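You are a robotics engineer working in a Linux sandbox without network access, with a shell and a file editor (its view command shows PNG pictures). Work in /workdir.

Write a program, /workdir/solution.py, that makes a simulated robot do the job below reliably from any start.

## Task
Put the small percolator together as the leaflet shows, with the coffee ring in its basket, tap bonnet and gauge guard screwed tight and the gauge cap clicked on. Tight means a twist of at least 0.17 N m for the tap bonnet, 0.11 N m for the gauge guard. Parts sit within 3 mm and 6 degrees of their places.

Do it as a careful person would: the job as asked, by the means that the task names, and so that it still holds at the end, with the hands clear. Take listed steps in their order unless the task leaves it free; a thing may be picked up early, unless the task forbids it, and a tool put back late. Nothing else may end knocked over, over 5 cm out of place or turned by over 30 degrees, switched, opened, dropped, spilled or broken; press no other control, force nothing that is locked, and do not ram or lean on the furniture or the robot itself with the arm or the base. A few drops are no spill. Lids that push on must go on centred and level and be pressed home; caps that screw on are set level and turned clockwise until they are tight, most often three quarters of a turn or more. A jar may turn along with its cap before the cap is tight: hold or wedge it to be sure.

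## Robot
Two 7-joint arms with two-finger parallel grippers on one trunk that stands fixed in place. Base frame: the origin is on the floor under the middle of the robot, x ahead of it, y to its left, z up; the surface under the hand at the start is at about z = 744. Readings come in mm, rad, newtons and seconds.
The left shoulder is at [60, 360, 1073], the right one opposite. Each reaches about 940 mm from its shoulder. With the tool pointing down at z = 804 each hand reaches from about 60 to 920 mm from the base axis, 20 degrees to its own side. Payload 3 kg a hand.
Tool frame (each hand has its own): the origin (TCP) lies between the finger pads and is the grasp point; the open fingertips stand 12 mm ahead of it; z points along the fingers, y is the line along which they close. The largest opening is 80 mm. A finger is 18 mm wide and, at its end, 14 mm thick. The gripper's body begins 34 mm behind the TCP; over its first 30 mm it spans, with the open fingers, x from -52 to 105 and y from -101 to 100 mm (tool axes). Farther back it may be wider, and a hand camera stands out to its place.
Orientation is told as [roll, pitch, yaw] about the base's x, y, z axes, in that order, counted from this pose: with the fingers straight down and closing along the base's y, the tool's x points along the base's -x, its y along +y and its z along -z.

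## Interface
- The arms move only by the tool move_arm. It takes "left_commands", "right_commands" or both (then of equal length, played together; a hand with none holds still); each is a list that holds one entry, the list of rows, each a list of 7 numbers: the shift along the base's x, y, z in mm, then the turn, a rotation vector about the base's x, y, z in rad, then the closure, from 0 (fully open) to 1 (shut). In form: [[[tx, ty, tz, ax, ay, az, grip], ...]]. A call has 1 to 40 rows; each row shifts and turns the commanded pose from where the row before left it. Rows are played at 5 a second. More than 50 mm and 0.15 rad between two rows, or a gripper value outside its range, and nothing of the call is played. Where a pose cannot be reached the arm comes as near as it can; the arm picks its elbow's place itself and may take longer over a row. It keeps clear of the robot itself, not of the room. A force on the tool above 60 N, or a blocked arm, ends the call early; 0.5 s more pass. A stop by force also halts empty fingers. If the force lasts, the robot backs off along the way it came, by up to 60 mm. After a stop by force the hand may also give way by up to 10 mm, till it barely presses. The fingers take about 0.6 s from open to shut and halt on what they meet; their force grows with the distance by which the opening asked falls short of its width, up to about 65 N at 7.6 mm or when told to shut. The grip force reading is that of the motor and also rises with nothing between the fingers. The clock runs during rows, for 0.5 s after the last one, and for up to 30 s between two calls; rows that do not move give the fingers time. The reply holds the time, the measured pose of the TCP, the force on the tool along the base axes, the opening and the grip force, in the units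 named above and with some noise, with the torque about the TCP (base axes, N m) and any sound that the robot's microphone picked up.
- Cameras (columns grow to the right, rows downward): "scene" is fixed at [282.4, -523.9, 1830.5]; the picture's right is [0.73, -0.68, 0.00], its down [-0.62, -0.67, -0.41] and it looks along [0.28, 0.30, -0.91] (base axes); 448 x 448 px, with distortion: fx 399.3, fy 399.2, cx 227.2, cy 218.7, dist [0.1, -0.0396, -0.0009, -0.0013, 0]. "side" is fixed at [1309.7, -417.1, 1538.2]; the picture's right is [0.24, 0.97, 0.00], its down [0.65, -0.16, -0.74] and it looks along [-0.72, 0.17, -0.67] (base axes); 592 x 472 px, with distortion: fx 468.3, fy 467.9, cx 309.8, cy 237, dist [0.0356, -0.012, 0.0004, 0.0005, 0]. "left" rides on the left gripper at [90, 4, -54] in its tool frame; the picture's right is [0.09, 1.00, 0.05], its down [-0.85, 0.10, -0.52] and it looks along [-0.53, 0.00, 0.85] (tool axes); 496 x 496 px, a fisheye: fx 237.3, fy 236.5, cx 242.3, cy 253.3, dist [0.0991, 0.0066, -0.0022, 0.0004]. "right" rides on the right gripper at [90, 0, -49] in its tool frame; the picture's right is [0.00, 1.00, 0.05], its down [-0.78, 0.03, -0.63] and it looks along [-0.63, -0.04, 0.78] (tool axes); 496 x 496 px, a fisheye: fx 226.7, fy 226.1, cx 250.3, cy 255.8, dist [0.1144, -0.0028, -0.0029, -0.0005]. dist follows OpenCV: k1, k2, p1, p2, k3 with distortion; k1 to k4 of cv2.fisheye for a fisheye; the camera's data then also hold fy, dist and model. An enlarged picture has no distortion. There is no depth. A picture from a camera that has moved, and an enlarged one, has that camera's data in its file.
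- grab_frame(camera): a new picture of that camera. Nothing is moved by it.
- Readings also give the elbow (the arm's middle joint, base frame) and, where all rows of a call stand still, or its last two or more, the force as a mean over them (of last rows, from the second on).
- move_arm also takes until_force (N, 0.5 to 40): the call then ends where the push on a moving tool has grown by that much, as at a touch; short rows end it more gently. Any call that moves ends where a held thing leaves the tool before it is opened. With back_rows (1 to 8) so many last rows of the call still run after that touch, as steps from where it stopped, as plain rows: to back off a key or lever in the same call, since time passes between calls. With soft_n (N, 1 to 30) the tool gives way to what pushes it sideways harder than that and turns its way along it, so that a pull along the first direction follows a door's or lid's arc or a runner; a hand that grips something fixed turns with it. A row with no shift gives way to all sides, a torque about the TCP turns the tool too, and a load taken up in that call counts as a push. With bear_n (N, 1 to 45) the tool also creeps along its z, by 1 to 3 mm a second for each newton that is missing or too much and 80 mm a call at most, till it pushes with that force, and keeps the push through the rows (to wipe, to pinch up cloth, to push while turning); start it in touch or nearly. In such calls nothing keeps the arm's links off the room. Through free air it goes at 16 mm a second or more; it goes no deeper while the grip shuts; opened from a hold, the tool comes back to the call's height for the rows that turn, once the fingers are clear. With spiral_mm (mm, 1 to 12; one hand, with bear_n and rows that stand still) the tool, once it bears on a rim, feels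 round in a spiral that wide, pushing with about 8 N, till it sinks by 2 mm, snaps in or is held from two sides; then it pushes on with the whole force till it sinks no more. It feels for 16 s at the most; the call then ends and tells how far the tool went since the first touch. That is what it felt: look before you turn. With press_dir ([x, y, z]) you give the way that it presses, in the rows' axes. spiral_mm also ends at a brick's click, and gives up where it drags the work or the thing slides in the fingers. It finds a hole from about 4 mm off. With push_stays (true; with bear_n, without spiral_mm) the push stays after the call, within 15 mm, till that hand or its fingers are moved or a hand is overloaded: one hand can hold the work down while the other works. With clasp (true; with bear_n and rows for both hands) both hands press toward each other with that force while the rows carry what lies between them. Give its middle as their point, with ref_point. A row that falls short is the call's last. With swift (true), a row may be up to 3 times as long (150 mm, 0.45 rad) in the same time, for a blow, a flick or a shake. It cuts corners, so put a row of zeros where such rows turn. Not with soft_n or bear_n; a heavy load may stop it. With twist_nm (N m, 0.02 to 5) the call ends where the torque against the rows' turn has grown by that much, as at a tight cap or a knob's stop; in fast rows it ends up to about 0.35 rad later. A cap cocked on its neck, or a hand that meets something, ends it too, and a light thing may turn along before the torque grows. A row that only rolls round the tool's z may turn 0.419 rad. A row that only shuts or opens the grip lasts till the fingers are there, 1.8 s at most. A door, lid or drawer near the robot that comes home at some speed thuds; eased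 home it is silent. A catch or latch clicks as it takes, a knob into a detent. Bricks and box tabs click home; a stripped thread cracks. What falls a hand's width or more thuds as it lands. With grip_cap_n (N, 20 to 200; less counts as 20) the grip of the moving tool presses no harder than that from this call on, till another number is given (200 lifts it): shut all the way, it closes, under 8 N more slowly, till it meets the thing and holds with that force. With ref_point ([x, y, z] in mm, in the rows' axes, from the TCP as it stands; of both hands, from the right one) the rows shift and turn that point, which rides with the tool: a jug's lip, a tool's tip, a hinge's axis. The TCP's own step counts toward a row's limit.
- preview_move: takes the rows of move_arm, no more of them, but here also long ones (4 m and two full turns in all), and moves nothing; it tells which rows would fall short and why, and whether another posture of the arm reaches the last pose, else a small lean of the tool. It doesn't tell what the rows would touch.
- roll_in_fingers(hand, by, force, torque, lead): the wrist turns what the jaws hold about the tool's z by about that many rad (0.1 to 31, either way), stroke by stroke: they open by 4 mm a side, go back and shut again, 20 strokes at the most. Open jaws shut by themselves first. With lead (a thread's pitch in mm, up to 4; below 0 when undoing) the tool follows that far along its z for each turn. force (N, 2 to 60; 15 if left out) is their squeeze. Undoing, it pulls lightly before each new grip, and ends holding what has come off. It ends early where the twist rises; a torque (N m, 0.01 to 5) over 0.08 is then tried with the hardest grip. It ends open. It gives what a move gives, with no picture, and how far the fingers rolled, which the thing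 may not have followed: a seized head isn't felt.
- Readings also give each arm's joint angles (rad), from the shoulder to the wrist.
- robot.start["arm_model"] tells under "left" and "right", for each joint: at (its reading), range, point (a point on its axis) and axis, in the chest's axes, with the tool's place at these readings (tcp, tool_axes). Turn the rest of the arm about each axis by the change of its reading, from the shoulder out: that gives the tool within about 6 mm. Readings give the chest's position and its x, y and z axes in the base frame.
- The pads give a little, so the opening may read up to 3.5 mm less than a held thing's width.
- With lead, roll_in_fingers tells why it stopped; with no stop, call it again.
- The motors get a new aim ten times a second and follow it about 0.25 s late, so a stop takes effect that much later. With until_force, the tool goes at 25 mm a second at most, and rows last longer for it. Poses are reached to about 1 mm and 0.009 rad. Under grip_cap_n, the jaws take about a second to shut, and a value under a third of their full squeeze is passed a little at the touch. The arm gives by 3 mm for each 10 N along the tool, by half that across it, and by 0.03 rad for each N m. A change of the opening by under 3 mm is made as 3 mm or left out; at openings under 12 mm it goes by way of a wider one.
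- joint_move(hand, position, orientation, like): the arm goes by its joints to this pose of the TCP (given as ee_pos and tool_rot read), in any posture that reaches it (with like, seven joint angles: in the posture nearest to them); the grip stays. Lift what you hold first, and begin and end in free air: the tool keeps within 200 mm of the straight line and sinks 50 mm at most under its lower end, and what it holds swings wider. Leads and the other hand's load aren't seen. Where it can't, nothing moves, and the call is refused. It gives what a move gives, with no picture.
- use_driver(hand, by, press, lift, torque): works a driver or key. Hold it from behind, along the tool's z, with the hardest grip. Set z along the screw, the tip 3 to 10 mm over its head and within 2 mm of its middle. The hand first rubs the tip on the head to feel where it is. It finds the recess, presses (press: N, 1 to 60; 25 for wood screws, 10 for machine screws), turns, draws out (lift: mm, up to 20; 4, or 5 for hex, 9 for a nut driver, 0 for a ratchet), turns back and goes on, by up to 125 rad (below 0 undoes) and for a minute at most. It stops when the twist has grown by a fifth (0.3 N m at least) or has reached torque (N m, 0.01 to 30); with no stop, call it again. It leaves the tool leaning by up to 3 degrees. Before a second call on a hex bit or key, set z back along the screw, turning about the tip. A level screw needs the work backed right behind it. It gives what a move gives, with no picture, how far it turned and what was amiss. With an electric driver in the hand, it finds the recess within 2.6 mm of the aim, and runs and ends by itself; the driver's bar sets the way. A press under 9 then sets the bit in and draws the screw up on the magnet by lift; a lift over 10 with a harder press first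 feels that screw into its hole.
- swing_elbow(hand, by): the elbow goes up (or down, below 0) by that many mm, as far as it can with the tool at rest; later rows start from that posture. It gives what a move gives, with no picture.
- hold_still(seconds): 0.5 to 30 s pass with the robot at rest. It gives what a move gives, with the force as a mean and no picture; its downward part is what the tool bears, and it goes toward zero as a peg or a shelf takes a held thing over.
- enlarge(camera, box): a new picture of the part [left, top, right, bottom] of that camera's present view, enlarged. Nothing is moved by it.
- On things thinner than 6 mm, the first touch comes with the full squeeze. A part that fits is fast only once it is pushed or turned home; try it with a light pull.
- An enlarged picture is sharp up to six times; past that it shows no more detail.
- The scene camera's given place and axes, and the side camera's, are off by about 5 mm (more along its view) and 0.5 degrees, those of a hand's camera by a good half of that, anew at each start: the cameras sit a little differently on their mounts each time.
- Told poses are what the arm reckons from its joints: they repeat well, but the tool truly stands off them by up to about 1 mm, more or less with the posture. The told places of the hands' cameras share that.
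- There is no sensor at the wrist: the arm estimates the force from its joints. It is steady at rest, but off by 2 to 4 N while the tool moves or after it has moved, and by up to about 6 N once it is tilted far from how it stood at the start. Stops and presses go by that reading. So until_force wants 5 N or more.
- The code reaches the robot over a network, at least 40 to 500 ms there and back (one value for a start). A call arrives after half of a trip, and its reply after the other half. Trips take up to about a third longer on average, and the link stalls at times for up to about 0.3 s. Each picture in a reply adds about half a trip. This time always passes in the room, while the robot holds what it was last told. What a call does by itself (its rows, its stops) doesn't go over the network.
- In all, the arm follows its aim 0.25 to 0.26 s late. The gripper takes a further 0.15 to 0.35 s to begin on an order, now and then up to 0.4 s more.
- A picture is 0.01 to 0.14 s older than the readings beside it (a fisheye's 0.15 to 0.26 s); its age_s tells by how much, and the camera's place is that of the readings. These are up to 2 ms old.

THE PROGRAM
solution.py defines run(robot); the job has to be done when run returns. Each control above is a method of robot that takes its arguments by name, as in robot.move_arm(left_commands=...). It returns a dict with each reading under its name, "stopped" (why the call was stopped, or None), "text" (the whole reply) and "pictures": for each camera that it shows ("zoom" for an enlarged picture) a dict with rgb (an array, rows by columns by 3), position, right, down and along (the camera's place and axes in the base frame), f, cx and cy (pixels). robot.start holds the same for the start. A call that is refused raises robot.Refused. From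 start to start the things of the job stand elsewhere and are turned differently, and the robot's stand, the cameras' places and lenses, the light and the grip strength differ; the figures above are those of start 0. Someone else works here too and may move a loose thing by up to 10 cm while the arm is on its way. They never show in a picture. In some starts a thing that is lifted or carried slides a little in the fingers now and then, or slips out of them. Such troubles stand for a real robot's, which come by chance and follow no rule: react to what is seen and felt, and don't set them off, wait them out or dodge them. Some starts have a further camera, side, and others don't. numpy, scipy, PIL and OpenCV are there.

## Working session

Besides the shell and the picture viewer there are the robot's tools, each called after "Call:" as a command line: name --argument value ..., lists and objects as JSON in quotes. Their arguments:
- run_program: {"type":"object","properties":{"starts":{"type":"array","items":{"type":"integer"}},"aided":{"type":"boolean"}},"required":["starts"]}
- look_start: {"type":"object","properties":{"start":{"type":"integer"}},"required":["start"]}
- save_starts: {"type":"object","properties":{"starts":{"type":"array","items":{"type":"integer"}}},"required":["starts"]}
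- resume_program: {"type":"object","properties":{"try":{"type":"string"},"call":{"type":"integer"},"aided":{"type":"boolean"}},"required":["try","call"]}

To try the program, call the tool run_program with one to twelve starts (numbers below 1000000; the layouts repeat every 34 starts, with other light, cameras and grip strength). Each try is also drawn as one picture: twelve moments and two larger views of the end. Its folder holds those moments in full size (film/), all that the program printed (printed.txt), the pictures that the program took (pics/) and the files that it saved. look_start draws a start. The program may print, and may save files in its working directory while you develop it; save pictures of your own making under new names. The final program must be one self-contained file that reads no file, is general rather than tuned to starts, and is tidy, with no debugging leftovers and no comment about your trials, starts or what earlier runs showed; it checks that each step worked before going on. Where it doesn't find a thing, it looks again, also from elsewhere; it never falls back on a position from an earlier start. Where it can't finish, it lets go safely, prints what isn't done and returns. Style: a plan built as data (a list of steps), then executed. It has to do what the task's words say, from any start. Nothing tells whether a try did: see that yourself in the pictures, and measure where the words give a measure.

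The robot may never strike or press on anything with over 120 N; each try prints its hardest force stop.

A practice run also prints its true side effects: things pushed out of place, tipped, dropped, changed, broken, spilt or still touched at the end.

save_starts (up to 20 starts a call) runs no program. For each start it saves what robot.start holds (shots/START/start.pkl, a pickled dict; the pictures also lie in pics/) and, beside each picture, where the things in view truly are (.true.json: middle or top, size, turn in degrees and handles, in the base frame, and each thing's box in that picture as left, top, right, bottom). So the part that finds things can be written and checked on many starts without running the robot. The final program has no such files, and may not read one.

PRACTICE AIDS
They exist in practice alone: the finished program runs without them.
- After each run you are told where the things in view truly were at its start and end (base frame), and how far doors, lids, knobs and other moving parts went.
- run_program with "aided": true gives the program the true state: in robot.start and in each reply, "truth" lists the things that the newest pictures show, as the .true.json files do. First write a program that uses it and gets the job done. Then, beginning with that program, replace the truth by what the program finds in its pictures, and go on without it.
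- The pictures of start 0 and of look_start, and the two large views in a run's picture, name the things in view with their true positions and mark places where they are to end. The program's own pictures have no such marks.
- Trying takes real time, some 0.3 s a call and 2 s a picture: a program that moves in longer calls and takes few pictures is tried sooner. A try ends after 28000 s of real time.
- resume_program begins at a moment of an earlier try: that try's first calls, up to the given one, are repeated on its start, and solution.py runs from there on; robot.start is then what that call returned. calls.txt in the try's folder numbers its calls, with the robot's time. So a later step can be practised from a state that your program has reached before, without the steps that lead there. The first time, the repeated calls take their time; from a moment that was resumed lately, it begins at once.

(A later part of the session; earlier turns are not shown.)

```bash
cd /workdir && cat dev/g_scene.py dev/h_planner.py; cat lg.sh sm.sh mk.sh
```

```text
# ---------------------------------------------------------------- what stands where

TABLE = 740.0  # the table's rough height, till it is measured
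SHOVE = 120.0  # how far someone else may have moved a part


class Scene:
    """The poses of the things as last seen, the parts that sit in the pot, and where missing ones last were."""

    def __init__(self, table):
        self.table, self.poses, self.seated, self.last = table, {}, [], {}

    def loose(self):
        return {name: pose for name, pose in self.poses.items() if name in PARTS and name not in self.seated}

    def cloud(self, name):
        return self.poses[name].out(SHAPES[name].cloud)

    def forget(self, name):
        self.last[name] = self.poses.pop(name).p

    def things(self, *without):
        return [(SHAPES[name], pose) for name, pose in self.poses.items() if name not in without]

    def relief(self, *without):
        return Relief(self.table, [pose.out(shape.cloud) for shape, pose in self.things(*without)])

    def note(self, name, pose):
        """Parts that sit in the pot go with it."""
        for part in self.seated if name == POT else ():
            self.poses[part] = pose @ self.poses[POT].inverse() @ self.poses[part]
        self.poses[name] = pose

    def note_with_pot(self, name, pose):
        """Notes a part that is fast on the pot, and so tells where the pot stands."""
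        self.note(POT, self.poses[POT].shifted((pose.p - self.seat(PARTS[name], 0).p) * (1, 1, 0)))
        self.note(name, pose)

    def seat(self, part, height):
        return self.poses[POT] @ Pose(part.seat + height * UP)

    def at_seat(self, part, pose):
        return norm(self.seat(part, 0).into(pose.p)[:2]) < 12 and pose.p[2] > self.table + 50

    def depth(self, part, pose=None):
        """The height of a part's foot in the pot, if it is at its seat."""
        pose = pose or self.poses[part.name]
        return pose.p[2] - self.poses[POT].p[2] if self.at_seat(part, pose) else np.inf

    def off_trays(self, points):
        """How far each point lies outside the nearest tray."""
        return np.min([np.full(len(points), np.inf)] + [np.abs(self.poses[name].into(points)[:, :2]).max(1) - 138
                                                        for name in TRAYS if name in self.poses], 0)

    def ground(self, middle, radius, step):
        """Points on the table and the trays' floors."""
        points = lattice(*[span(-radius, radius, step)] * 2, [0])
        points = points[norm(points) <= radius] + vec(*middle[:2], self.table)
        return points + np.multiply.outer(self.off_trays(points) < 0, TRAY_FLOOR * UP)

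    def free_spots(self, part):
        """The roomiest spots on the trays and between them, at some distance from each other."""
        ends = [self.poses[name].p for name in TRAYS]
        points = self.ground(np.mean(ends, 0), 650, 12)
        off, between = self.off_trays(points), cKDTree(along(*ends, 10)).query(points)[0] < 110
        points = points[(off < -part.shape.radius - 20) | (off > part.shape.radius + 15) & between]
        others = np.concatenate([pose.out(shape.cloud[::5]) for shape, pose in self.things(part.name)])
        others = others[others[:, 2] > self.table + TRAY_FLOOR + 3]
        tall = others[others[:, 2] > self.table + 35]
        room = np.minimum(cKDTree(others[:, :2]).query(points[:, :2])[0] - part.shape.radius,
                          cKDTree(tall[:, :2]).query(points[:, :2])[0] / 3)
        spots, least = [], 0.4 * room.max()
        while len(spots) < 8 and room.max() >= least:
            spots.append(points[room.argmax()])
            room[norm(points - spots[-1]) < 70] = -np.inf
        return np.array(spots)

    def fit(self, name, guess, views, reach, spin=False):
        """Fits a thing that rests on the table or a tray."""
        shape = SHAPES[name]
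        if guess.lean > 0.3:
            doubt, turns = (reach, reach, 1.5, 0.08, 0.08, 0.15), 1
        else:
            swing = 0.3 if shape.spins > 1 else reach / 150 * (len(shape.pieces) > 1)
            doubt, turns = (reach, reach, 0.8 * (name not in TRAYS), 0, 0, swing), shape.spins if spin else 1
        return best_of(Fitting(shape, guess @ upright(AXIS, 2 * pi * k / turns), views, doubt, self.things(name)).solve(reach)
                       for k in range(turns))

    def refine(self, name, views, reach, least=SEEN):
        """Notes a better pose for a known thing if these views show it; tells whether they do."""
        fit = self.fit(name, self.poses[name], views, reach, spin=True)
        D.fit("refine", name, fit, self.poses[name])  #D
        if fit.match > least:
            self.note(name, fit.pose)
        return fit.match > least

    def level(self, views, near):
        """Fits the pot near one of these poses, and by the empty pot the table's height; tells if its turn is sure."""
        empty = not self.seated
        body = best_of(Fitting(POT_BODY, pose, views, (8, 8, 8 * empty, 0, 0, 0)).solve(10) for pose in near)
        turns = [upright(AXIS, yaw) for yaw in span(0, 2 * pi, 0.04)]
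        turned = max((Fitting(POT_FITTINGS, guess, views, (2, 2, 2 * empty, 0, 0, 0.04)).solve(4)
                      for guess in scan(POT_FITTINGS, body.pose.p[None], turns, views, 2, 6)),
                     key=lambda fit: (fit.match - 0.12) * fit.count)
        fit = Fitting(SHAPES[POT], turned.pose, views, (3, 3, 3 * empty, 0, 0, 0.02)).solve(3)
        D.fit("level %.2f %d" % (turned.match, turned.count), POT, fit, fit.pose, None, TAP)  #D
        if fit.match > 0.15:
            self.table = fit.pose.p[2]
            self.note(POT, fit.pose)
            for name in {*TRAYS, "leaflet"} & set(self.poses):
                self.poses[name] = self.poses[name].shifted((self.table - self.poses[name].p[2]) * UP)
        return turned.match > FAINT and turned.count > 300

    def sketch(self, views):
        """Roughly finds the pot, the trays at its sides and the leaflet behind; tells whether all are known."""
        self.level(views, scan(POT_BODY, self.ground(vec(650, -100), 520, 8), [ORIGIN], views, 7, 3))
        for name, beside, way in ((TRAYS[0], POT, (-50, 300)), (TRAYS[1], POT, (-80, -300)), ("leaflet", TRAYS[0], (260, 0))):
            if beside in self.poses:
                guesses = self.guesses(name, views, self.poses[beside].p[:2] + way, 280, STANDING, 4)
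                fit = best_of((self.fit(name, guess, views, 13) for guess in guesses), 1)
                D.fit("sketch", name, fit, fit.pose)  #D
                if fit.likeness(1) > 0.22:
                    self.note(name, fit.pose)
        return {POT, *TRAYS, "leaflet"} <= set(self.poses)

    def turn_trays(self):
        """A tray's outline is the same four ways round; the part in its first holder tells which it is."""
        for tray, part in zip(TRAYS, ("pump stem", "gauge guard")):
            holder = SHAPES[tray].pieces[-2].at.p
            self.poses[tray] = min((self.poses[tray] @ upright(AXIS, k * pi / 2) for k in range(4)),
                                   key=lambda pose: norm(pose.out(holder) - self.poses[part].p))

    def guesses(self, name, views, middle, radius, rests, count):
        """Where in this circle the thing may be, by these views."""
        shape = SHAPES[name]
        step = 0.75 * np.sqrt(shape.size)
        places = self.ground(middle, radius, step)
        if shape.size > 100:
            places[:, 2] = self.table
        poses = []
        for lean, roll in np.radians(rests):
            axes = turn(vec(0, lean, 0)) @ turn(roll * UP)
            foot = -axes @ shape.middle * (1, 1, 0) - (shape.cloud @ axes[2]).min() * UP if lean else AXIS
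            yaws = np.arange(0, 2 * pi, 1.6 * step / shape.size) if lean else shape.yaws
            poses += [upright(AXIS, yaw) @ Pose(foot, axes) for yaw in yaws]
        if shape.size < 100:
            places = places[self.relief(name, *TRAYS).lack(places[:, None], 6, 0) < 0.5]
            places = places[views[0].shows(places + poses[0].out(shape.middle), self.things(name, *TRAYS))]
        return scan(shape, places, poses, views, 0.6 * step, count)


# ---------------------------------------------------------------- choosing hands and stances

@dataclass(frozen=True)
class Move:
    hand: "Hand"
    take: Stance
    put: Stance
    held: Pose    # the part in the tool's frame
    direct: bool  # to the part's seat, and not to a spot from which it is taken anew

    @cached_property
    def cost(self):
        detour = min(3, self.hand.offset(self.take) / 8) + norm(self.take.p - self.hand.aim.p) / 800
        return self.take.cost + self.put.cost + 0.15 * abs(self.take.yaw - self.put.yaw) + detour

    @property
    def end(self):
        return self.put.pose @ self.held


class Planner:
    def __init__(self, hands, scene):
        self.hands, self.scene, self.failed = hands, scene, []

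    def wary(self, stance, cost=0.0):
        """The stance with this cost added, and more for each time that a like one has failed."""
        alike = sum(norm((stance.p - other.p)[:2]) < 90 and norm(wrap(stance.angles - other.angles)) < 0.45 for other in self.failed)
        return replace(stance, cost=stance.cost + cost + 5 * alike)

    def room(self, part):
        """The relief without the part and what lies within it on its seat."""
        within = [name for name in self.scene.seated if PARTS[name].seat is part.seat
                  and (part.seat is not AXIS or name == part.onto) and not part.aside]
        return self.scene.relief(part.name, *within)

    def grips(self, hand, part, pose, relief, angles, rise, offset=0.0):
        """The stances in which the part lies between the pads, `offset` off their middle."""
        R, (yaw, _, tilt) = attitude(angles), angles.T
        height = part.bite + 8.5 * np.cos(tilt) + 8.85 * np.abs(np.sin(tilt))
        if fallen(pose):
            height[:] = min(part.bite + 8, part.shape.height - 3)
        p = pose.p + height[:, None] * pose.axis + part.aside * R[..., 1] - PAD * R[..., 2] + offset * level(yaw)
        fingers = finger_points(part.width, part.width + part.play)
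        return rate(hand.chain, relief, p, angles, fingers, rise, self.scene.table + CLEAR)

    def takes(self, hand, part, pose, relief, rolls):
        """The stances in which the part can be taken.

        A ring needs room to turn, and falls straightest from fingers that slant so that the camera sees it from above.
        A spring needs enough of it between the pads."""
        if fallen(pose):
            return map(self.wary, self.grips(hand, part, pose, relief, lattice(heading(pose.axis) + vec(0, pi), rolls, TILTS), 8))
        if part.flats:
            angles = lattice(FINE_YAWS, [0], TILTS[np.abs(TILTS) < rad(40)])
            takes = self.grips(hand, part, pose, relief, angles, 1, -1.8 * np.sign(angles[:, 2:]))
            return [self.wary(take, np.interp(take.tilt, (-0.38, -0.26, -0.14, 0.14, 0.38), (0, 9, 14, 14, 10))) for take in takes
                    if sum(other.tilt == take.tilt and abs(other.yaw - take.yaw) < 0.3 for other in takes) == 7]
        angles = lattice(FINE_YAWS if any(rolls) else YAWS, rolls, TILTS)
        if part.shape.size > 15:
            return map(self.wary, self.grips(hand, part, pose, relief, angles, 3))
        takes, axis = [], pose.out(along(AXIS, part.shape.height * UP, 0.1))
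        for offset in (0, -4, 4):
            for take in self.grips(hand, part, pose, relief, angles, 9, offset):
                hold = part.shape.height * np.mean(np.abs(take.pose.into(axis) - PAD * UP).max(1) < 8.5)
                takes += [self.wary(take, abs(offset) / 2 + np.interp(hold, (2.8, 4.5, 6.5, 8), (16, 4, 0.7, 0)))] * bool(hold > 2.8)
        return takes

    def puts(self, hand, part, held, relief, spare=False):
        """The stances in which the held part is on its seat, or so near over it that it can be let go.

        A plan keeps some room to spare, since the part will not lie in the fingers quite as planned."""
        roll, tilt = righting(held)
        if not -rad(80) < tilt < rad(55):
            return []
        angles = lattice(YAWS, [roll], [tilt])
        p = self.scene.seat(part, part.rest).p - apply(attitude(angles), held.p)
        top = p[:, 2] + (RIM if part.seat is AXIS else part.entry) + 25 - part.rest
        fingers = finger_points(part.width, part.width + RELEASE)
        puts = rate(hand.chain, relief, p, angles, fingers, part.drop * (1 - 0.07 * spare), top, 4 + spare)
        return [self.wary(put, 7 * self.blind(hand, part, held, put, relief) + 2 / len(puts)) for put in puts]

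    def blind(self, hand, part, held, put, relief):
        """Whether the pot hides a seat beside it from the hand's camera."""
        mouth, sight = self.scene.seat(part, part.entry).p, put.pose.R @ (hand.bracket.p - held.p)
        return part.seat is not AXIS and relief.lack(along(mouth + 0.4 * sight, mouth + sight, 6), 14, 0) > 0

    def leeway(self, hand):
        """How far to either side the hand can turn the part that it holds on its seat."""
        turns = {round(wrap(put.yaw - hand.stance.yaw) / YAWS[1])
                 for put in self.puts(hand, hand.part, hand.held, self.room(hand.part))}
        return YAWS[1] * next((vec(low, low + 2) for low in (-1, 0, -2) if {low, low + 1, low + 2} <= turns), vec(-0.4, 0.4))

    def rests(self, hand, part, held, relief, spots):
        """The stances in which the held part stands on one of the spots, or else lies on it, or else touches it."""
        roll, tilt = righting(held)
        for lean in [0] + [sign * rad(lean) for lean, _ in part.shape.lying[:1] for sign in (1, -1)] + [-tilt]:
            angles = np.tile(lattice(YAWS, [roll], [wrap(tilt + lean)]), (len(spots), 1))
            R = attitude(angles)
            p = np.repeat(spots, len(YAWS), 0) - apply(R, held.out(part.shape.middle)) * (1, 1, 0)
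            p -= (held.out(part.shape.cloud) @ R[0, 2]).min() * UP
            fingers = finger_points(part.width, part.width + part.play)
            stances = rate(hand.chain, relief, p, angles, fingers, 12 if lean == -tilt else 3, p[:, 2] + 80)
            if stances:
                return stances
        return []

    def fits(self, hand, stance):
        """Whether the hand, with what it holds, can take this stance."""
        load = load_of(hand.part, hand.held)
        return bool(rate(hand.chain, self.scene.relief(), stance.p[None], stance.angles[None], load, 0, stance.p[2]))

    def options(self, part, pose, direct, rolls=(0.0,)):
        """Moves that take the part from this pose: the best for each way to end, best first."""
        relief, room, moves, tries = self.scene.relief(part.name), self.room(part), [], {}
        spots = None if direct else self.scene.free_spots(part)
        for hand in self.hands:
            groups = {}
            for take in self.takes(hand, part, pose, room if self.scene.at_seat(part, pose) else relief, rolls):
                held = take.pose.inverse() @ pose
                groups.setdefault((*np.rint(20 * held.axis), *np.rint(held.p / 3)), []).append((take, held))
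            for group in groups.values():
                held = group[0][1]
                puts = self.puts(hand, part, held, room, True) if direct else self.rests(hand, part, held, relief, spots)
                moves += [Move(hand, take, put, held, direct) for take, held in group[:5] for put in puts]
        for move in sorted(moves, key=lambda move: move.cost):
            end = move.end
            kind = (*np.rint(end.out(part.shape.middle)[:2] / 50), *np.rint(1.2 * end.axis), direct and move.take.tilt)
            if tries.setdefault(kind, 0) < 6:
                over = move.put.shifted((self.scene.seat(part, part.entry + HOVER).p[2] - end.p[2] if direct else 30) * UP)
                way = route(move.hand.chain, relief, move.take.shifted(30 * UP), over, load_of(part, move.held))
                tries[kind] += 6 if way else 1
                yield from [move] if way else []

    def move(self, part):
        """The best move to the part's seat, or to a spot from which that is much easier."""
        pose = self.scene.poses[part.name]
        for rolls in ([0], [-7, 7], [-14, -10, 10, 14], [-22, -18, 18, 22]):
            rolls = np.radians(rolls)
            plans = [(move.cost, move) for move in islice(self.options(part, pose, True), int(rolls[0] == 0))]
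            if not plans or plans[0][0] > 15:
                plans += [(move.cost + onward.cost + 4, move)
                          for move in islice(self.options(part, pose, False, rolls), 20 if fallen(pose) else 6)
                          for onward in islice(self.options(part, move.end, True), 1)]
            if plans:
                return min(plans, key=lambda plan: plan[0])[1]
        return None

    def sweep(self, part):
        """The hand, its first stance and the angle for the longest stroke that screws the part on."""
        pose, room, step, sweeps = self.scene.seat(part, part.home), self.room(part), FINE_YAWS[1], []
        for hand in self.hands:
            for tilt in TILTS[np.abs(TILTS) < rad(31)]:
                run = []
                stances = self.grips(hand, part, pose, room, lattice(FINE_YAWS, [0], [tilt]), 0.5)
                for stance in sorted(stances, key=lambda stance: stance.yaw):
                    run = (run[-24:] if run and stance.yaw - run[-1].yaw < 1.5 * step else []) + [stance]
                    worth = len(run) - 1.5 * np.mean([one.cost for one in run]) - norm(hand.aim.p - stance.p) / 150
                    sweeps += [(worth, hand, stance, stance.yaw - run[0].yaw)] if len(run) > 3 else []
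        if not sweeps:
            raise Trouble(f"no hand has room to turn the {part.name}")
        return max(sweeps, key=lambda sweep: sweep[0])[1:]

    def lookout(self, point, height, tried=()):
        """A hand and a stance at this height from which it sees the point, away from the eyes tried."""
        relief, choices = self.scene.relief(), []
        grid = lattice(YAWS, [0], np.radians([0, -15]), np.radians([0, 15, 28, 40]))
        angles, slant = grid[:, :3], UP - np.tan(grid[:, 3:]) * level(grid[:, 0])
        for hand in (hand for hand in self.hands if not hand.part):
            bracket = attitude(angles) @ hand.bracket.p
            p = point + (self.scene.table + height + bracket[:, 2:] - point[2]) * slant - bracket
            for stance in rate(hand.chain, relief, p, angles, finger_points(0, WIDEST), 0, p[:, 2]):
                eye = stance.pose.out(hand.bracket.p)
                cost = (stance.cost + 2.5 * norm((eye - point)[:2]) / (eye - point)[2] + norm(stance.p - hand.aim.p) / 300
                        + 0.5 * abs(stance.yaw - hand.chain.unwrap(hand.aim.p, hand.stance.yaw))
                        + 6 * sum(max(0, 1 - norm((eye - other)[:2]) / 220) for other in tried))
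                choices.append((cost, hand, stance))
        if not choices:
            raise Trouble("no hand can look there")
        return min(choices, key=lambda choice: choice[0])[1:]


# usage: lg.sh run from to [grep -v pattern]
awk -v a=$2 -v b=$3 '$1>=a && $1<=b' runs/$1/log.txt | grep -v "${4:-XXXX}" | sed 's/  */ /g; s/the force on the tool changed.*/touch/; s/\[ /[/g; s/ \]/]/g' | cut -c1-150
for d in "$@"; do echo "== $d"; grep "STEP\|TROUBLE\|BLOCK\|NOT\|FIND\|heard\|twisted\|limit\|Traceback" $d/log.txt | sed 's/  */ /g; s/STEP fit //; s/STEP //' | cut -c1-120 | awk '{$2=""; printf "%s |", $0} END {print ""}'; done
cd /workdir/dev
F="a_geom.py b_kin.py c_shapes.py c_things.py c_parts.py d_vision.py d_hand.py e_plan.py g_scene.py h_planner.py f_arm.py i_scout.py j_job.py"
if [ "$1" = final ]; then cat $F | grep -v '#D$' > ../solution.py; else cat $F z_debug.py "$@" > ../solution.py; fi
python -c "import ast;ast.parse(open('../solution.py').read())" && wc -l ../solution.py; python -m pyflakes ../solution.py 2>/dev/null | head
```

```bash
cd /workdir && sh lg.sh 042_start75 103 132 "refine\|suspect\|examine\|tray"; echo; sh lg.sh 042_start36 66 82 "refine\|suspect\|examine\|tray"
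```

```text
 103 156 pot percolator m 0.63 s 0.91 d [-0.2 -0.1 -0.1] lean 0.0 err [-0.7 0.3 0.2] #66
 103 156 inspect stem spring m 0.53 s 0.67 d [0.5 -0.6 -2.] lean 0.2 err [0.9 0.6 -1.8] #67
 103 156 off [-0.18 0.77 -2.03] 0.21
 103 156 TRUE [0.82 1.62 133.] tilt 0 yaw -8.0 pot [744.93 -344.18 744.] -61.0
 103 156 STEP fit basket
 103 156 plan right direct [15. 0. 0.] [15. 0. -0.] 5.04
 104 164 travel right [763.68 -0.48 929.14] [15. 0. 0.]
 106 169 travel right [763.68 -0.48 830.93] [15. 0. 0.]
 109 171 plan right direct [15. 0. 0.] [15. 0. -0.] 1.64
 111 175 at basket m 0.74 s 0.89 d [0.1 0. 0.1] lean 0.0 err [-0.2 0. 1.3] #71
 112 177 shut gap 16.3 miss [-0.51 0.35 -0.]
 113 177 held basket m 0.75 s 0.88 d [-0.9 0. 0.1] lean 0.3 err [0.1 0.1 0.9] #72
 114 179 travel right [817.33 -325.46 1054.11] [15. -1. 0.]
 116 184 held basket m 0.72 s 0.90 d [-0. -0. -0.] lean 0.1 err [-0.1 0.9 0.5] #73
 118 184 pot percolator m 0.61 s 0.66 d [-0.7 0.1 -1.4] lean 0.0 err [-0.4 -0.7 -1.2] #74
 118 184 travel right [745.12 -344.67 1010.68] [15. -1. 0.]
 120 187 held basket m 0.69 s 0.90 d [-0. -0. -0.1] lean 0.1 err [-0.1 -0.3 0.7] #75
 120 187 pot percolator m 0.59 s 0.67 d [-0.4 -0.3 0.3] lean 0.0 err [-0.8 -1. -0.9] #76
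 120 187 onto pump stem m 0.72 s 0.95 d [0.6 0.3 0.1] lean 0.2 err [0.1 0.4 -1.3] #77
 121 195 > move_arm stopped in row 35 (right hand): touch
 121 195 lowered to 150.63 floor 147.0 off [0.04 -0.08] F [-0.4 0.6 1.5]
 122 195 held basket m 0.63 s 0.87 d [0. 0.1 0.1] lean 0.3 err [0.1 -0.3 1.4] #78
 122 195 TRUE [0.33 0.75 148.5] tilt 0 yaw -95.0 pot [744.93 -344.18 744.] -61.0
 126 198 pot percolator m 0.61 s 0.76 d [-0.2 -0.1 0.8] lean 0.0 err [-0.9 -1. -0.1] #79
 126 198 inspect basket m 0.14 s 0.89 d [0.7 -2. -8.1] lean 0.5 err [0. 1.6 -39.2] #80
 126 198 off [0.31 2.12 -8.13] 0.48
 126 198 TRUE [2.27 4.25 180.5] tilt 3 yaw -95.0 pot [744.93 -344.18 744.] -61.0
 129 200 pot percolator m 0.58 s 0.77 d [0.1 -0.1 0.] lean 0.0 err [-0.9 -1.1 -0.1] #81
 129 200 inspect basket m 0.33 s 0.93 d [1.1 -3.2 32.] lean 3.0 err [0.5 0.4 -44.1] #82
 129 200 off [0.54 3.29 31.99] 2.96
 129 200 TRUE [2.27 4.25 225.5] tilt 3 yaw -95.0 pot [744.93 -344.18 744.] -61.0
 129 200 NOT SEATED
 129 200 FIND basket [744.29 -345.44 893.44] 180.0
 129 200 travel right [753.98 -337.45 979.14] [15. 0. 0.]
 131 203 travel right [718.85 -230.4 1079.14] [-75. 0. 0.]

 66 80 travel left [762.82 111.69 1014.59] [-45. 0. 0.]
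 68 83 held stem spring m 0.69 s 1.00 d [0.7 -0. -0.6] lean 0.3 err [0.5 0.1 -0.6] #45
 70 83 pot percolator m 0.62 s 0.94 d [-0.1 0.1 0.3] lean 0.0 err [-0.4 -0.5 1.6] #46
 70 83 travel left [762.37 112.32 973.47] [-45. 0. 0.]
 72 85 held stem spring m 0.57 s 1.00 d [0. -0.1 0.1] lean 0.2 err [0.4 0. -1.] #47
 72 85 pot percolator m 0.73 s 0.05 d [-0.4 0. 1.] lean 0.0 err [-0.9 -0.5 2.6] #48
 72 85 onto pump stem m 0.67 s 0.56 d [-0.3 -0.7 -0.4] lean 0.6 err [-1.9 -0. 1.8] #49
 73 92 lowered to 177.52 floor 177.08 off [-0.15 -1.23] F [-0.8 -0.5 0.2]
 74 92 held stem spring m 0.60 s 0.78 d [-0.1 -0. 0.] lean 0.4 err [0.2 0.4 -0.4] #50
 74 92 TRUE [2.04 -0.87 180.] tilt 0 yaw 68.0 pot [764.15 111.46 735.] -81.0
 78 96 pot percolator m 0.58 s 0.95 d [0.3 -0.2 -0.7] lean 0.0 err [-0.6 -0.7 1.9] #51
 78 96 inspect stem spring m 0.52 s 0.61 d [-0.5 -0. -3.9] lean 0.2 err [0.8 -0.6 -2.] #52
 78 96 off [0.48 -0.04 -3.94] 0.16
 78 96 TRUE [2.04 -0.87 133.] tilt 0 yaw 68.0 pot [764.15 111.46 735.] -81.0
 81 98 pot percolator m 0.59 s 0.95 d [0.1 0.2 -0.2] lean 0.0 err [-0.5 -0.5 1.7] #53
 81 98 inspect stem spring m 0.52 s 0.54 d [-0.5 -0. -3.6] lean 0.3 err [0.9 -0.6 -2.] #54
 81 98 off [0.54 -0.05 -3.62] 0.28
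 81 98 TRUE [2.04 -0.87 133.] tilt 0 yaw 68.0 pot [764.15 111.46 735.] -81.0
 81 98 NOT SEATED
```

```bash
cd /workdir && sh lg.sh 042_start52 552 580 "refine\|suspect\|examine\|tray"; echo; sh lg.sh 042_start66 236 249 "refine\|suspect\|examine\|tray"; echo; sh lg.sh 042_start50 195 232 "refine\|suspect\|examine\|tray"
```

```text
 552 1086 held gauge cap m 0.82 s 1.00 d [0.2 0. -0.1] lean 0.4 err [0.1 -0.6 -0.2] #248
 554 1086 pot percolator m 0.46 s 0.47 d [-1.3 0.2 1.1] lean 0.0 err [-2.1 0.3 0.1] #249
 554 1086 travel right [514.14 -104.77 990.62] [0. 0. -0.]
 556 1089 held gauge cap m 0.82 s 1.00 d [0.1 0. -0.1] lean 0.1 err [-0.4 0.1 -0.4] #250
 556 1089 pot percolator m 0.39 s 0.21 d [0.4 0.2 0.1] lean 0.0 err [-1.7 0.5 0.2] #251
 556 1089 onto gauge guard m 0.79 s 0.69 d [-0.8 -0.3 -0.2] lean 0.1 err [-0.8 -0.2 0.6] #252
 557 1095 > move_arm stopped in row 18 (right hand): touch
 557 1095 lowered to 204.82 floor 198.5 off [0.6 0.31] F [0.3 2.6 0.5]
 558 1095 held gauge cap m 0.91 s 1.00 d [0. -0.1 -0.] lean 0.6 err [-0.4 0. -0.] #253
 558 1095 TRUE [1.43 0.07 206.] tilt 1 yaw -162.0 pot [635.94 -107.15 747.] -141.0
 559 1098 > move_arm None heard: snap
 559 1098 pressed 18 short -2.74 F [-2.4 -1.6 16.6] gap 28.3
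 563 1103 pot percolator m 0.40 s 0.13 d [-0.2 0.8 1.1] lean 0.0 err [-2.2 1.5 1.3] #254
 563 1103 inspect gauge cap m 0.93 s 1.00 d [0.8 -0.6 -2.7] lean 0.0 err [-0.4 -0.2 0.6] #255
 563 1103 off [-1.02 -0.25 -2.7] 0.04
 563 1103 TRUE [1.43 0.07 199.] tilt 0 yaw -164.0 pot [635.94 -107.15 747.] -141.0
 565 1105 pot percolator m 0.37 s 0.13 d [-0.5 0.2 0.8] lean 0.0 err [-2.7 1.8 2.] #256
 565 1105 inspect gauge cap m 0.93 s 1.00 d [1.4 -0.8 -3.6] lean 0.1 err [-0.3 -0.1 0.5] #257
 565 1105 off [-1.47 -0.63 -3.55] 0.05
 565 1105 TRUE [1.43 0.07 199.] tilt 0 yaw -164.0 pot [635.94 -107.15 747.] -141.0
 565 1105 NOT SEATED
 565 1105 plan right direct [0. 0. 0.] [0. 0. 0.] 0.47
 566 1108 travel right [515.68 -104.05 1002.28] [0. 0. 0.]
 569 1110 plan right direct [0. 0. 0.] [0. 0. 0.] 0.4
 571 1114 at gauge cap m 0.88 s 1.00 d [-0.1 -0.1 0.3] lean 0.1 err [-0.2 -0.1 0.6] #259
 572 1118 shut gap 28.3 miss [-0.36 0.29 0.]
 573 1120 pressed 18 short -3.51 F [-3.4 -1.9 19.5] gap 28.3
 577 1125 pot percolator m 0.41 s 0.15 d [-0. 0.8 0.7] lean 0.0 err [-2.7 2.6 2.7] #260
 577 1125 inspect gauge cap m 0.91 s 1.00 d [1.5 -1.7 -4.1] lean 0.1 err [-0.3 -0.2 0.6] #261
 577 1125 off [-2.24 -0.17 -4.12] 0.08
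 577 1125 TRUE [1.43 0.07 199.] tilt 0 yaw -164.0 pot [635.94 -107.15 747.] -141.0
 579 1127 pot percolator m 0.37 s 0.15 d [-0.4 0.3 0.8] lean 0.0 err [-3.1 2.9 3.5] #262
 579 1127 inspect gauge cap m 0.93 s 1.00 d [1.8 -2. -4.9] lean 0.1 err [-0.4 -0.2 0.6] #263
 579 1127 off [-2.67 -0.17 -4.88] 0.11
 579 1127 TRUE [1.43 0.07 199.] tilt 0 yaw -164.0 pot [635.94 -107.15 747.] -141.0
 579 1127 NOT SEATED
 579 1127 plan right direct [0. 0. 0.] [0. 0. 0.] 0.46
 580 1130 travel right [515.63 -104.18 1002.47] [0. 0. 0.]

 237 340 pot percolator m 0.68 s 0.18 d [-0.8 0.6 -2.1] lean 0.0 err [-1.7 0.8 -1.1] #141
 237 340 travel right [561.36 -69.3 1022.3] [45. 0. 0.]
 239 343 held lid m 0.63 s 0.93 d [-0. -0. -0.1] lean 0.1 err [-0.5 0.3 1.3] #142
 239 343 pot percolator m 0.72 s 0.39 d [-0. 0. 0.] lean 0.0 err [-1.8 0.8 -1.1] #143
 240 347 > move_arm stopped in row 13 (right hand): touch
 240 347 lowered to 218.48 floor 215.0 off [-0.14 1.43] F [0.5 1.1 -0.7]
 241 347 held lid m 0.62 s 0.93 d [-0.3 0.4 2.7] lean 1.6 err [0.1 0.3 0.8] #144
 241 347 TRUE [1.52 1.36 219.5] tilt 2 yaw -108.0 pot [562.39 -66.52 749.] -85.0
 242 350 pressed 18 short 0.78 F [-2.2 2.2 16.2] gap 33.2
 243 351 > move_arm stopped in row 3 (right hand): the force on the tool passed its limit at 89 N (the readings are from after the stop); the commande
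 243 351 pressed 28 short -1.22 F [0.6 -1. -0.5] gap 33.9
 244 354 pressed 36 short -1.81 F [-5.9 -4. 32.9] gap 33.9
 249 358 pot percolator m 0.70 s 0.40 d [1.5 2.7 1.1] lean 0.0 err [-1.7 0.7 0.] #145
 249 358 inspect lid m 0.62 s 0.92 d [0.3 1.5 0.5] lean 0.0 err [0.1 -0.7 0.5] #146
 249 358 off [-0.41 -1.51 0.5] 0.05
 249 358 TRUE [1.38 -1.58 217.5] tilt 0 yaw -107.0 pot [562.46 -65.51 749.] -87.0
 249 358 STEP fit seat cup
 249 358 plan left direct [-15. 0. 22.] [-15. 0. 22.] 8.51

 196 269 at lid m 0.73 s 0.97 d [0.1 -0. -0.1] lean 0.0 err [-0.6 -0.1 0.4] #105
 197 271 shut gap 33.0 miss [-0.14 -0.12 -0.]
 198 271 held lid m 0.71 s 0.90 d [-0.1 -0. -0.3] lean 0.2 err [-0.4 -0.5 0.4] #106
 199 273 travel right [701. -58.89 1060.89] [15. 0. 0.]
 200 274 > move_arm stopped in row 4 (right hand): the held thing left the tool; the commanded pose is now the measured one
 200 274 TROUBLE the right arm was held up on its way (stopped in row 4 (right hand): the held thing left the tool; the commanded pose is now the meas
 202 277 FIND lid [582.8 -393.5 926.1] 180.0
 202 277 travel right [667.33 -375.91 978.45] [15. 0. 0.]
 205 279 plan right direct [-15. 0. 0.] [-15. 0. -0.] 3.38
 206 281 travel right [582.47 -398.34 928.45] [-15. 0. 0.]
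 208 283 travel right [582.47 -398.34 827.28] [-15. 0. 0.]
 211 285 plan right direct [-15. 0. 0.] [-15. 0. -0.] 0.28
 213 288 at lid m 0.75 s 0.98 d [0.2 0.1 -0.3] lean 0.0 err [-1.1 -0.8 0.3] #111
 214 290 shut gap 32.8 miss [-0.15 -0.24 -0.]
 215 290 held lid m 0.75 s 0.90 d [0. -0.1 -0.2] lean 0.2 err [-1.1 0.3 0.2] #112
 216 292 travel right [700.98 -108.5 1060.66] [-15. 0. -0.]
 218 296 held lid m 0.62 s 0.91 d [0. 0.1 3.6] lean 0.5 err [-1.3 -0.2 0.5] #113
 220 296 pot percolator m 0.60 s 0.21 d [-1.1 -1.3 -1.] lean 0.0 err [-2.2 -1.3 -0.] #114
 220 296 travel right [607.02 -84.76 1014.04] [-15. 0. -0.]
 222 299 held lid m 0.57 s 0.91 d [0.1 -0. -0.2] lean 0.3 err [-1.5 -0.3 0.8] #115
 222 299 pot percolator m 0.63 s 0.26 d [-0.1 -0.1 -0.] lean 0.0 err [-2.3 -1.4 -0.] #116
 223 303 > move_arm stopped in row 13 (right hand): the force on the tool passed its limit at 60 N (the readings are from after the stop); the command
 223 303 lowered to 217.66 floor 215.0 off [-0.04 1.46] F [1. 3.8 -0.3]
 224 303 held lid m 0.59 s 0.91 d [0.1 0.2 1.] lean 0.6 err [-1.1 -0.4 0.4] #117
 224 303 TRUE [1.13 2.15 218.5] tilt 1 yaw 89.0 pot [609.34 -80.98 743.] -96.0
 225 306 pressed 18 short -0.04 F [-1.9 1.3 17.1] gap 32.3
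 226 308 pressed 28 short -0.04 F [-4.7 -0.2 26.1] gap 32.1
 227 311 pressed 36 short -0.04 F [-7. -1.4 33.4] gap 32.1
 232 315 pot percolator m 0.69 s 0.31 d [-0.4 2.6 0.1] lean 0.0 err [-2. -1.3 0.1] #118
 232 315 inspect lid m 0.71 s 0.95 d [-0.2 -0.5 0.2] lean 0.3 err [-1.1 -0.7 0.3] #119
 232 315 off [0.12 0.54 0.19] 0.27
 232 315 TRUE [1.21 0.68 217.5] tilt 0 yaw 88.0 pot [609.29 -81.47 743.] -97.0
 232 315 STEP fit seat cup
 232 315 plan left direct [-165. 0. 22.] [-0. 0. 22.] 8.92
```

```bash
cd /workdir && for f in $(grep -l "limit at" runs/0[2-4]*/log.txt); do grep "STEP\|limit at" $f | grep -B1 "limit at" | sed 's/  */ /g; s/the force on the tool passed its//; s/(the readings.*//' | tr '\n' '|' ; echo " $f"; done; ls runs | wc -l; grep -n "RELEASE\b" dev/e_plan.py | head -3; grep -n '"lid"\|"basket"\|"seat cup"\|"gauge cap"' -A3 dev/c_things.py | head -50
```

```text
 84 116 STEP fit seat cup| 119 180 > move_arm stopped in row 2 (left hand):  limit at 60 N | runs/020_start37/log.txt
 67 98 STEP fit seat cup| 246 413 > move_arm stopped in row 1 (left hand):  limit at 60 N | 249 418 > move_arm stopped in row 5 (left hand):  limit at 60 N | 249 418 TROUBLE the left arm was held up on its way (stopped in row 5 (left hand):  limit at 60 N | 254 426 > move_arm stopped in row 2 (left hand):  limit at 75 N | 254 426 TROUBLE the left arm was held up on its way (stopped in row 2 (left hand):  limit at 75 N | 261 436 > move_arm stopped in row 1 (left hand):  limit at 60 N | 265 441 > move_arm stopped in row 4 (left hand):  limit at 60 N | 265 441 Traceback (most recent call last): File "solution.py", line 1989, in run try: _run(robot) ~~~~^^^^^^^ File "solution.py", line 1921, in run job.withdraw() ~~~~~~~~~~~~^^ File "solution.py", line 1889, in withdraw self.park(hand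) ~~~~~~~~~^^^^^^ File "solution.py", line 1428, in park hand.follow(way) ~~~~~~~~~~~^^^^^ File "solution.py", line 1299, in follow raise Trouble(f"the {self.side} arm was held up on its way ({stop})") <run_path>.Trouble: the left arm was held up on its way (stopped in row 4 (left hand):  limit at 60 N | runs/020_start49/log.txt
 73 105 STEP fit seat cup| 106 165 > move_arm stopped in row 2 (left hand):  limit at 60 N | runs/020_start54/log.txt
 186 251 STEP fit lid| 223 303 > move_arm stopped in row 13 (right hand):  limit at 60 N | runs/042_start50/log.txt
 219 310 STEP fit lid| 243 351 > move_arm stopped in row 3 (right hand):  limit at 89 N | runs/042_start66/log.txt
131
6:RELEASE = 8.0   # the fingers open by this much to let go
62:    "basket": Shape(
63-        Lathe([(5.4, 0), (66, 0), (66, 41.7), (63.2, 41.7), (63.2, 1.5), (9, 1.5), (9, 47.9), (5.4, 47.9)]), rough=0.3),
64-    "coffee ring": Shape(
65-        Lathe([(20, 2), (26, 0), (41, 0), (47, 2.5), (52.4, 8.5), (47.5, 15.3), (41, 18.3), (26, 18.3),
--
69:    "lid": Shape(
70-        Lathe([(0, 0), (81, 0), (81, 7.5), (87.8, 7.5), (87.8, 10.1), (8.5, 25), (8.5, 32.2), (16.3, 32.2),
71-               (16.3, 44), (14, 46.5), (0, 46.5)]), rough=0.3),
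72:    "seat cup": Shape(
73-        Lathe([(0, 0), (6, 0), (9, 3.7), (9, 15.8), (4, 15.8), (4, 36.8), (3.2, 37.8), (0, 37.8)]),
74-        spots=[("red", circle(7, 12))], lying=FLAT),
75-    "tap spring": spring(6.62, 13.8, 0.8, "gold"),
--
85:    "gauge cap": Shape(
86-        Lathe([(0, 18), (11, 18), (11, 0), (14.85, 0), (14.85, 8.1), (14.75, 8.1), (14.75, 19.7), (12, 23.8), (0, 23.8)]),
87-        spots=[("grey", circle(7, 22))], lying=FLAT),
88-}
```

```bash
cd /workdir && export OMP_NUM_THREADS=1 OPENBLAS_NUM_THREADS=1; ls runs/042_start75/pics | sed -n 60,100p | tr '\n' ' '; sed -n 121,128p runs/042_start75/calls.txt | cut -c1-400; COLS=3 SIZE=400 CROP=110 python3 dbg.py 042_start75:78,80,82
```

```text
036_zoom.png 037_zoom.json 037_zoom.png 038_zoom.json 038_zoom.png 042_zoom.json 042_zoom.png 043_right.json 043_right.png 044_zoom.json 044_zoom.png 045_zoom.json 045_zoom.png 046_zoom.json 046_zoom.png 047_zoom.json 047_zoom.png 048_zoom.json 048_zoom.png 049_zoom.json 049_zoom.png 050_zoom.json 050_zoom.png 053_right.json 053_right.png 054_zoom.json 054_zoom.png 055_zoom.json 055_zoom.png 056_zoom.json 056_zoom.png 057_zoom.json 057_zoom.png 059_zoom.json 059_zoom.png 064_right.json 064_right.png 065_zoom.json 065_zoom.png 066_zoom.json 066_zoom.png 121 195.0 s move_arm
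122 195.4 s enlarge
123 196.8 s move_arm
124 198.0 s move_arm
125 198.4 s enlarge
126 198.7 s grab_frame
127 200.0 s move_arm
128 200.4 s enlarge
```

View /workdir/v/dbg.png

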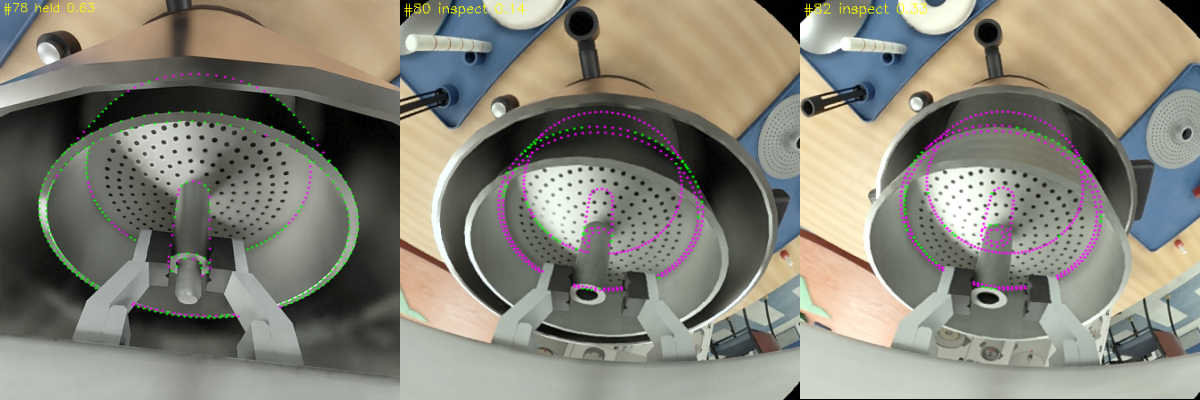

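```bash
cd /workdir && cat dev/z_debug.py; sed -n 129,175p runs/042_start75/calls.txt | cut -c1-200 | tr '\n' ';'; sh lg.sh 042_start75 129 220 "refine\|suspect\|tray" | head -30
```

```text
import pickle, traceback
np.set_printoptions(suppress=True)
TRUE = {"pump stem": "pump stem", "stem spring": "stem spring", "basket": "coffee basket", "coffee ring": "coffee filter ring",
        "spreader plate": "spreader plate", "lid": "percolator lid", "seat cup": "tap seat cup", "tap spring": "tap spring",
        "bonnet": "tap bonnet", "gauge guard": "gauge guard", "sight tube": "sight tube", "gauge cap": "gauge cap"}
def world_of(T):
    W = {}
    for n, m in TRUE.items():
        if m in T:
            t = T[m]
            R = turn(rad(t["yaw"]) * UP) @ turn(vec(0, rad(t["tilt"]) * (t["tilt"] > 25), 0))
            W[n] = Pose(vec(*t["centre"]) - R[:, 2] * t["size"][2] / 2, R)
    if "small percolator" in T:
        t = T["small percolator"]; a = rad(t["yaw"])
        W["percolator"] = upright((t["centre"][0] - 28.5 * sin(a), t["centre"][1] + 28.5 * cos(a), t["foot_top_z"][0]), a - pi / 2)
    for n in TRAYS:
        if n in T: W[n] = upright((*T[n]["centre"][:2], T[n]["foot_top_z"][0]), rad(T[n]["yaw"] + 90))
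    return W
def flat(p): return None if p is None else (p.p, p.R)
class Debug:
    def __init__(s): s.lines, s.T, s.time, s.calls, s.views, s.fits, s.last, s.raw = [], {}, 0.0, 0, {}, [], None, {}
    def wrap(s, robot):
        s.states = {}
        class Proxy:
            start, Refused = robot.start, robot.Refused
            def __getattr__(_, name):
                def call(**k):
                    r = getattr(robot, name)(**k); s.calls += 1; s.last = r
                    s.time = r.get("time", s.time)
                    if r.get("pictures"): s.T.update({t["name"]: t for t in r.get("truth") or []})
                    return r
                return call
        s.T.update({t["name"]: t for t in robot.start.get("truth") or []})
        return Proxy()
    def log(s, *a):
        line = "%4d %4.0f " % (s.calls, s.time) + " ".join(str(np.round(x, 2)) if isinstance(x, (np.ndarray, float)) else str(x) for x in a)
        with open("log.txt", "a") as f: f.write(" ".join(line.split("\n")) + "\n")
    def dump(s, job, step):
        st = {k: v for k, v in job.robot.start.items() if k in ("arm_model", "chest axes", "chest position")}
        st["pictures"] = {h.side: {k: v for k, v in job.robot.start["pictures"][h.side].items() if k != "rgb"} for h in job.hands}
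        sc = job.scene
        s.states[step[:2]] = (s.calls, st, sc.table, {k: flat(v) for k, v in sc.poses.items()}, list(sc.seated),
                              [(flat(h.bracket), flat(h.mount), flat(h.aim), h.closure, {k: v for k, v in h.reply.items() if k.startswith(h.side) or k == "stopped"}) for h in job.hands])
    def acted(s, arm, control, k):
        r = arm.reply; heard = [l for l in r["text"].split("\n") if l.startswith("heard")]
        if r["stopped"] or heard: s.log("   >", control, str(r["stopped"])[:300], *heard)
    def shot(s, hand, view):
        pic = list(s.last["pictures"].values())[0]; view.id = s.calls
        s.views[view.id] = ({k: v for k, v in pic.items() if k != "rgb"}, flat(hand.mount), round(hand.gap), flat(view.tool), s.last.get("truth"), len(s.views) + 1)
    def fit(s, tag, name, fit, guess, tool=None, at=None):
        W = world_of(s.T); at = SHAPES[name].height / 2 * UP if at is None else at
        R = np.eye(3) if tool is None else turn(stance_of(tool).yaw * UP)
        err = "err %s" % np.round((fit.pose.out(at) - W[name].out(at)) @ R, 1) if name in W else ""
        s.log("   ", tag, name, "m %.2f s %.2f" % (fit.match, fit.sight), "d", np.round((fit.pose.out(at) - guess.out(at)) @ R, 1), "lean %.1f" % np.degrees(fit.pose.lean), err, "#%d" % len(s.fits))
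        s.fits.append((tag, name, s.raw.get(id(fit), (None, None))[1], flat(fit.pose), fit.match)); s.raw.clear()
    def truly(s, part):
        W = world_of(s.T)
        if part.name in W and POT in W:
            t = s.T[TRUE[part.name]]; s.log("   TRUE", W[POT].into(W[part.name].p) - part.seat, "tilt", t["tilt"], "yaw", t["yaw"], "pot", W[POT].p, s.T["small percolator"]["yaw"])
    def scene(s, scene):
        W = world_of(s.T); s.log("SCENE table", scene.table, *["%s %s" % (n, np.round(p.p - W[n].p, 1) if n in W else np.round(p.p)) for n, p in scene.poses.items()])
D = Debug()
NAMES = {id(v): k for k, v in SHAPES.items()}
_solve = Fitting.solve
def solve(self, reach):
    fit = _solve(self, reach)
    D.raw[id(fit)] = fit, (flat(self.about @ self.within), [(getattr(v, "id", None), [(NAMES[id(a)], flat(b)) for a, b in v.covers[1:]]) for v in self.views], self.doubt,
                      [(NAMES[id(a)], flat(b)) for a, b in self.things], flat(self.about), reach)
    return fit
Fitting.solve = solve
_run = run
def run(robot):
    try: _run(robot)
    except Exception: print(traceback.format_exc()[-900:]); D.log(traceback.format_exc())
    D.log("END"); pickle.dump((D.views, D.fits), open("debug.pkl", "wb")); pickle.dump(D.states, open("states.pkl", "wb"))
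129 200.6 s grab_frame;130 203.4 s move_arm;131 203.8 s enlarge;132 208.2 s move_arm;133 208.6 s grab_frame;134 209.1 s enlarge;135 209.3 s enlarge;136 209.6 s enlarge;137 209.9 s enlarge;138 210.2 s enlarge;139 210.4 s enlarge;140 210.6 s enlarge;141 210.8 s enlarge;142 211.1 s enlarge;143 211.3 s enlarge;144 212.4 s enlarge;145 212.7 s enlarge;146 213.0 s enlarge;147 214.3 s swing_elbow;148 217.1 s move_arm;149 217.5 s enlarge;150 220.5 s move_arm;151 220.9 s grab_frame;152 221.4 s enlarge;153 221.7 s enlarge;154 222.0 s enlarge;155 222.2 s enlarge;156 222.5 s enlarge;157 222.7 s enlarge;158 222.9 s enlarge;159 223.1 s enlarge;160 223.4 s enlarge;161 224.4 s enlarge;162 224.8 s enlarge;163 225.1 s enlarge;164 226.4 s swing_elbow;165 228.0 s move_arm;166 229.5 s move_arm;167 229.9 s grab_frame;168 230.4 s enlarge;169 230.7 s enlarge;170 230.9 s enlarge;171 231.2 s enlarge;172 231.4 s enlarge;173 231.6 s enlarge;174 231.9 s enlarge;175 232.1 s enlarge; 129 200 pot percolator m 0.58 s 0.77 d [0.1 -0.1 0.] lean 0.0 err [-0.9 -1.1 -0.1] #81
 129 200 inspect basket m 0.33 s 0.93 d [1.1 -3.2 32.] lean 3.0 err [0.5 0.4 -44.1] #82
 129 200 off [0.54 3.29 31.99] 2.96
 129 200 TRUE [2.27 4.25 225.5] tilt 3 yaw -95.0 pot [744.93 -344.18 744.] -61.0
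 129 200 NOT SEATED
 129 200 FIND basket [744.29 -345.44 893.44] 180.0
 129 200 travel right [753.98 -337.45 979.14] [15. 0. 0.]
 131 203 travel right [718.85 -230.4 1079.14] [-75. 0. 0.]
 134 208 examine basket m 0.33 s 0.51 d [-0.4 -0. -0.] lean 0.0 err [-126.8 276.5 -96.3] #83
 135 208 examine basket m 0.15 s 0.62 d [3.4 3. -0.2] lean 0.0 err [-155.8 -120.5 -95.8] #84
 136 208 examine basket m 0.13 s 0.97 d [1.3 -1.4 -0.1] lean 0.0 err [-5.4 235.2 -95.7] #85
 144 208 examine basket m 0.24 s 0.71 d [0.2 1.8 -0.1] lean 0.0 err [-127.3 276.6 -95.5] #86
 145 208 examine basket m 0.14 s 0.96 d [1.2 0. -0.1] lean 0.0 err [-5.6 235.2 -95.9] #87
 146 208 examine basket m 0.16 s 0.60 d [-0.1 -0.4 -0.] lean 0.0 err [-155. -119.1 -95.7] #88
 146 208 travel right [597.79 -300.8 979.14] [-15. 0. 0.]
 149 217 travel right [536.54 -459.47 1079.14] [30. 0. 0.]
 152 220 examine basket m 0.11 s 0.99 d [-0.8 0.7 0.2] lean 0.0 err [-6.7 323.8 -95.2] #89
 153 220 examine basket m 0.13 s 0.87 d [1.3 0.9 -0.1] lean 0.0 err [-153. -118.2 -95.7] #90
 161 220 examine basket m 0.11 s 0.95 d [0.8 0.9 0.1] lean 0.0 err [-8.9 317.7 -95.3] #91
 162 220 examine basket m 0.11 s 0.84 d [1.6 0.6 0.2] lean 0.0 err [-126.7 356.2 -95.3] #92
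 163 220 examine basket m 0.13 s 0.94 d [0.1 0.1 0.] lean 0.0 err [-152.6 -118.3 -95.5] #93
 163 220 travel right [594.65 -621.6 1079.14] [75. 0. 0.]
 168 230 examine basket m 0.11 s 0.78 d [-1.8 0.7 -0.2] lean 0.0 err [-142.4 -138. -95.8] #94
 176 230 examine basket m 0.11 s 0.87 d [-1.5 0.9 -0.2] lean 0.0 err [-142.5 -138.3 -95.9] #95
 177 230 examine basket m 0.11 s 0.78 d [-2.3 -1.2 -0.1] lean 0.0 err [-141.5 -135.9 -95.8] #96
 178 230 examine basket m 0.11 s 0.77 d [-0.7 0.2 -0.2] lean 0.0 err [-142.7 -138.2 -95.9] #97
 178 230 travel right [554.99 -30.44 1079.14] [0. 0. 0.]
 182 240 examine basket m 0.13 s 0.90 d [0.4 0.6 0.1] lean 0.0 err [-129.6 273. -95.4] #98
 183 240 examine basket m 0.10 s 0.88 d [2.6 0.4 0.1] lean 0.0 err [-29.6 246.1 -95.6] #99
 184 240 examine basket m 0.11 s 0.92 d [1.1 -0.5 -0.2] lean 0.0 err [-131.2 403.8 -95.8] #100
```

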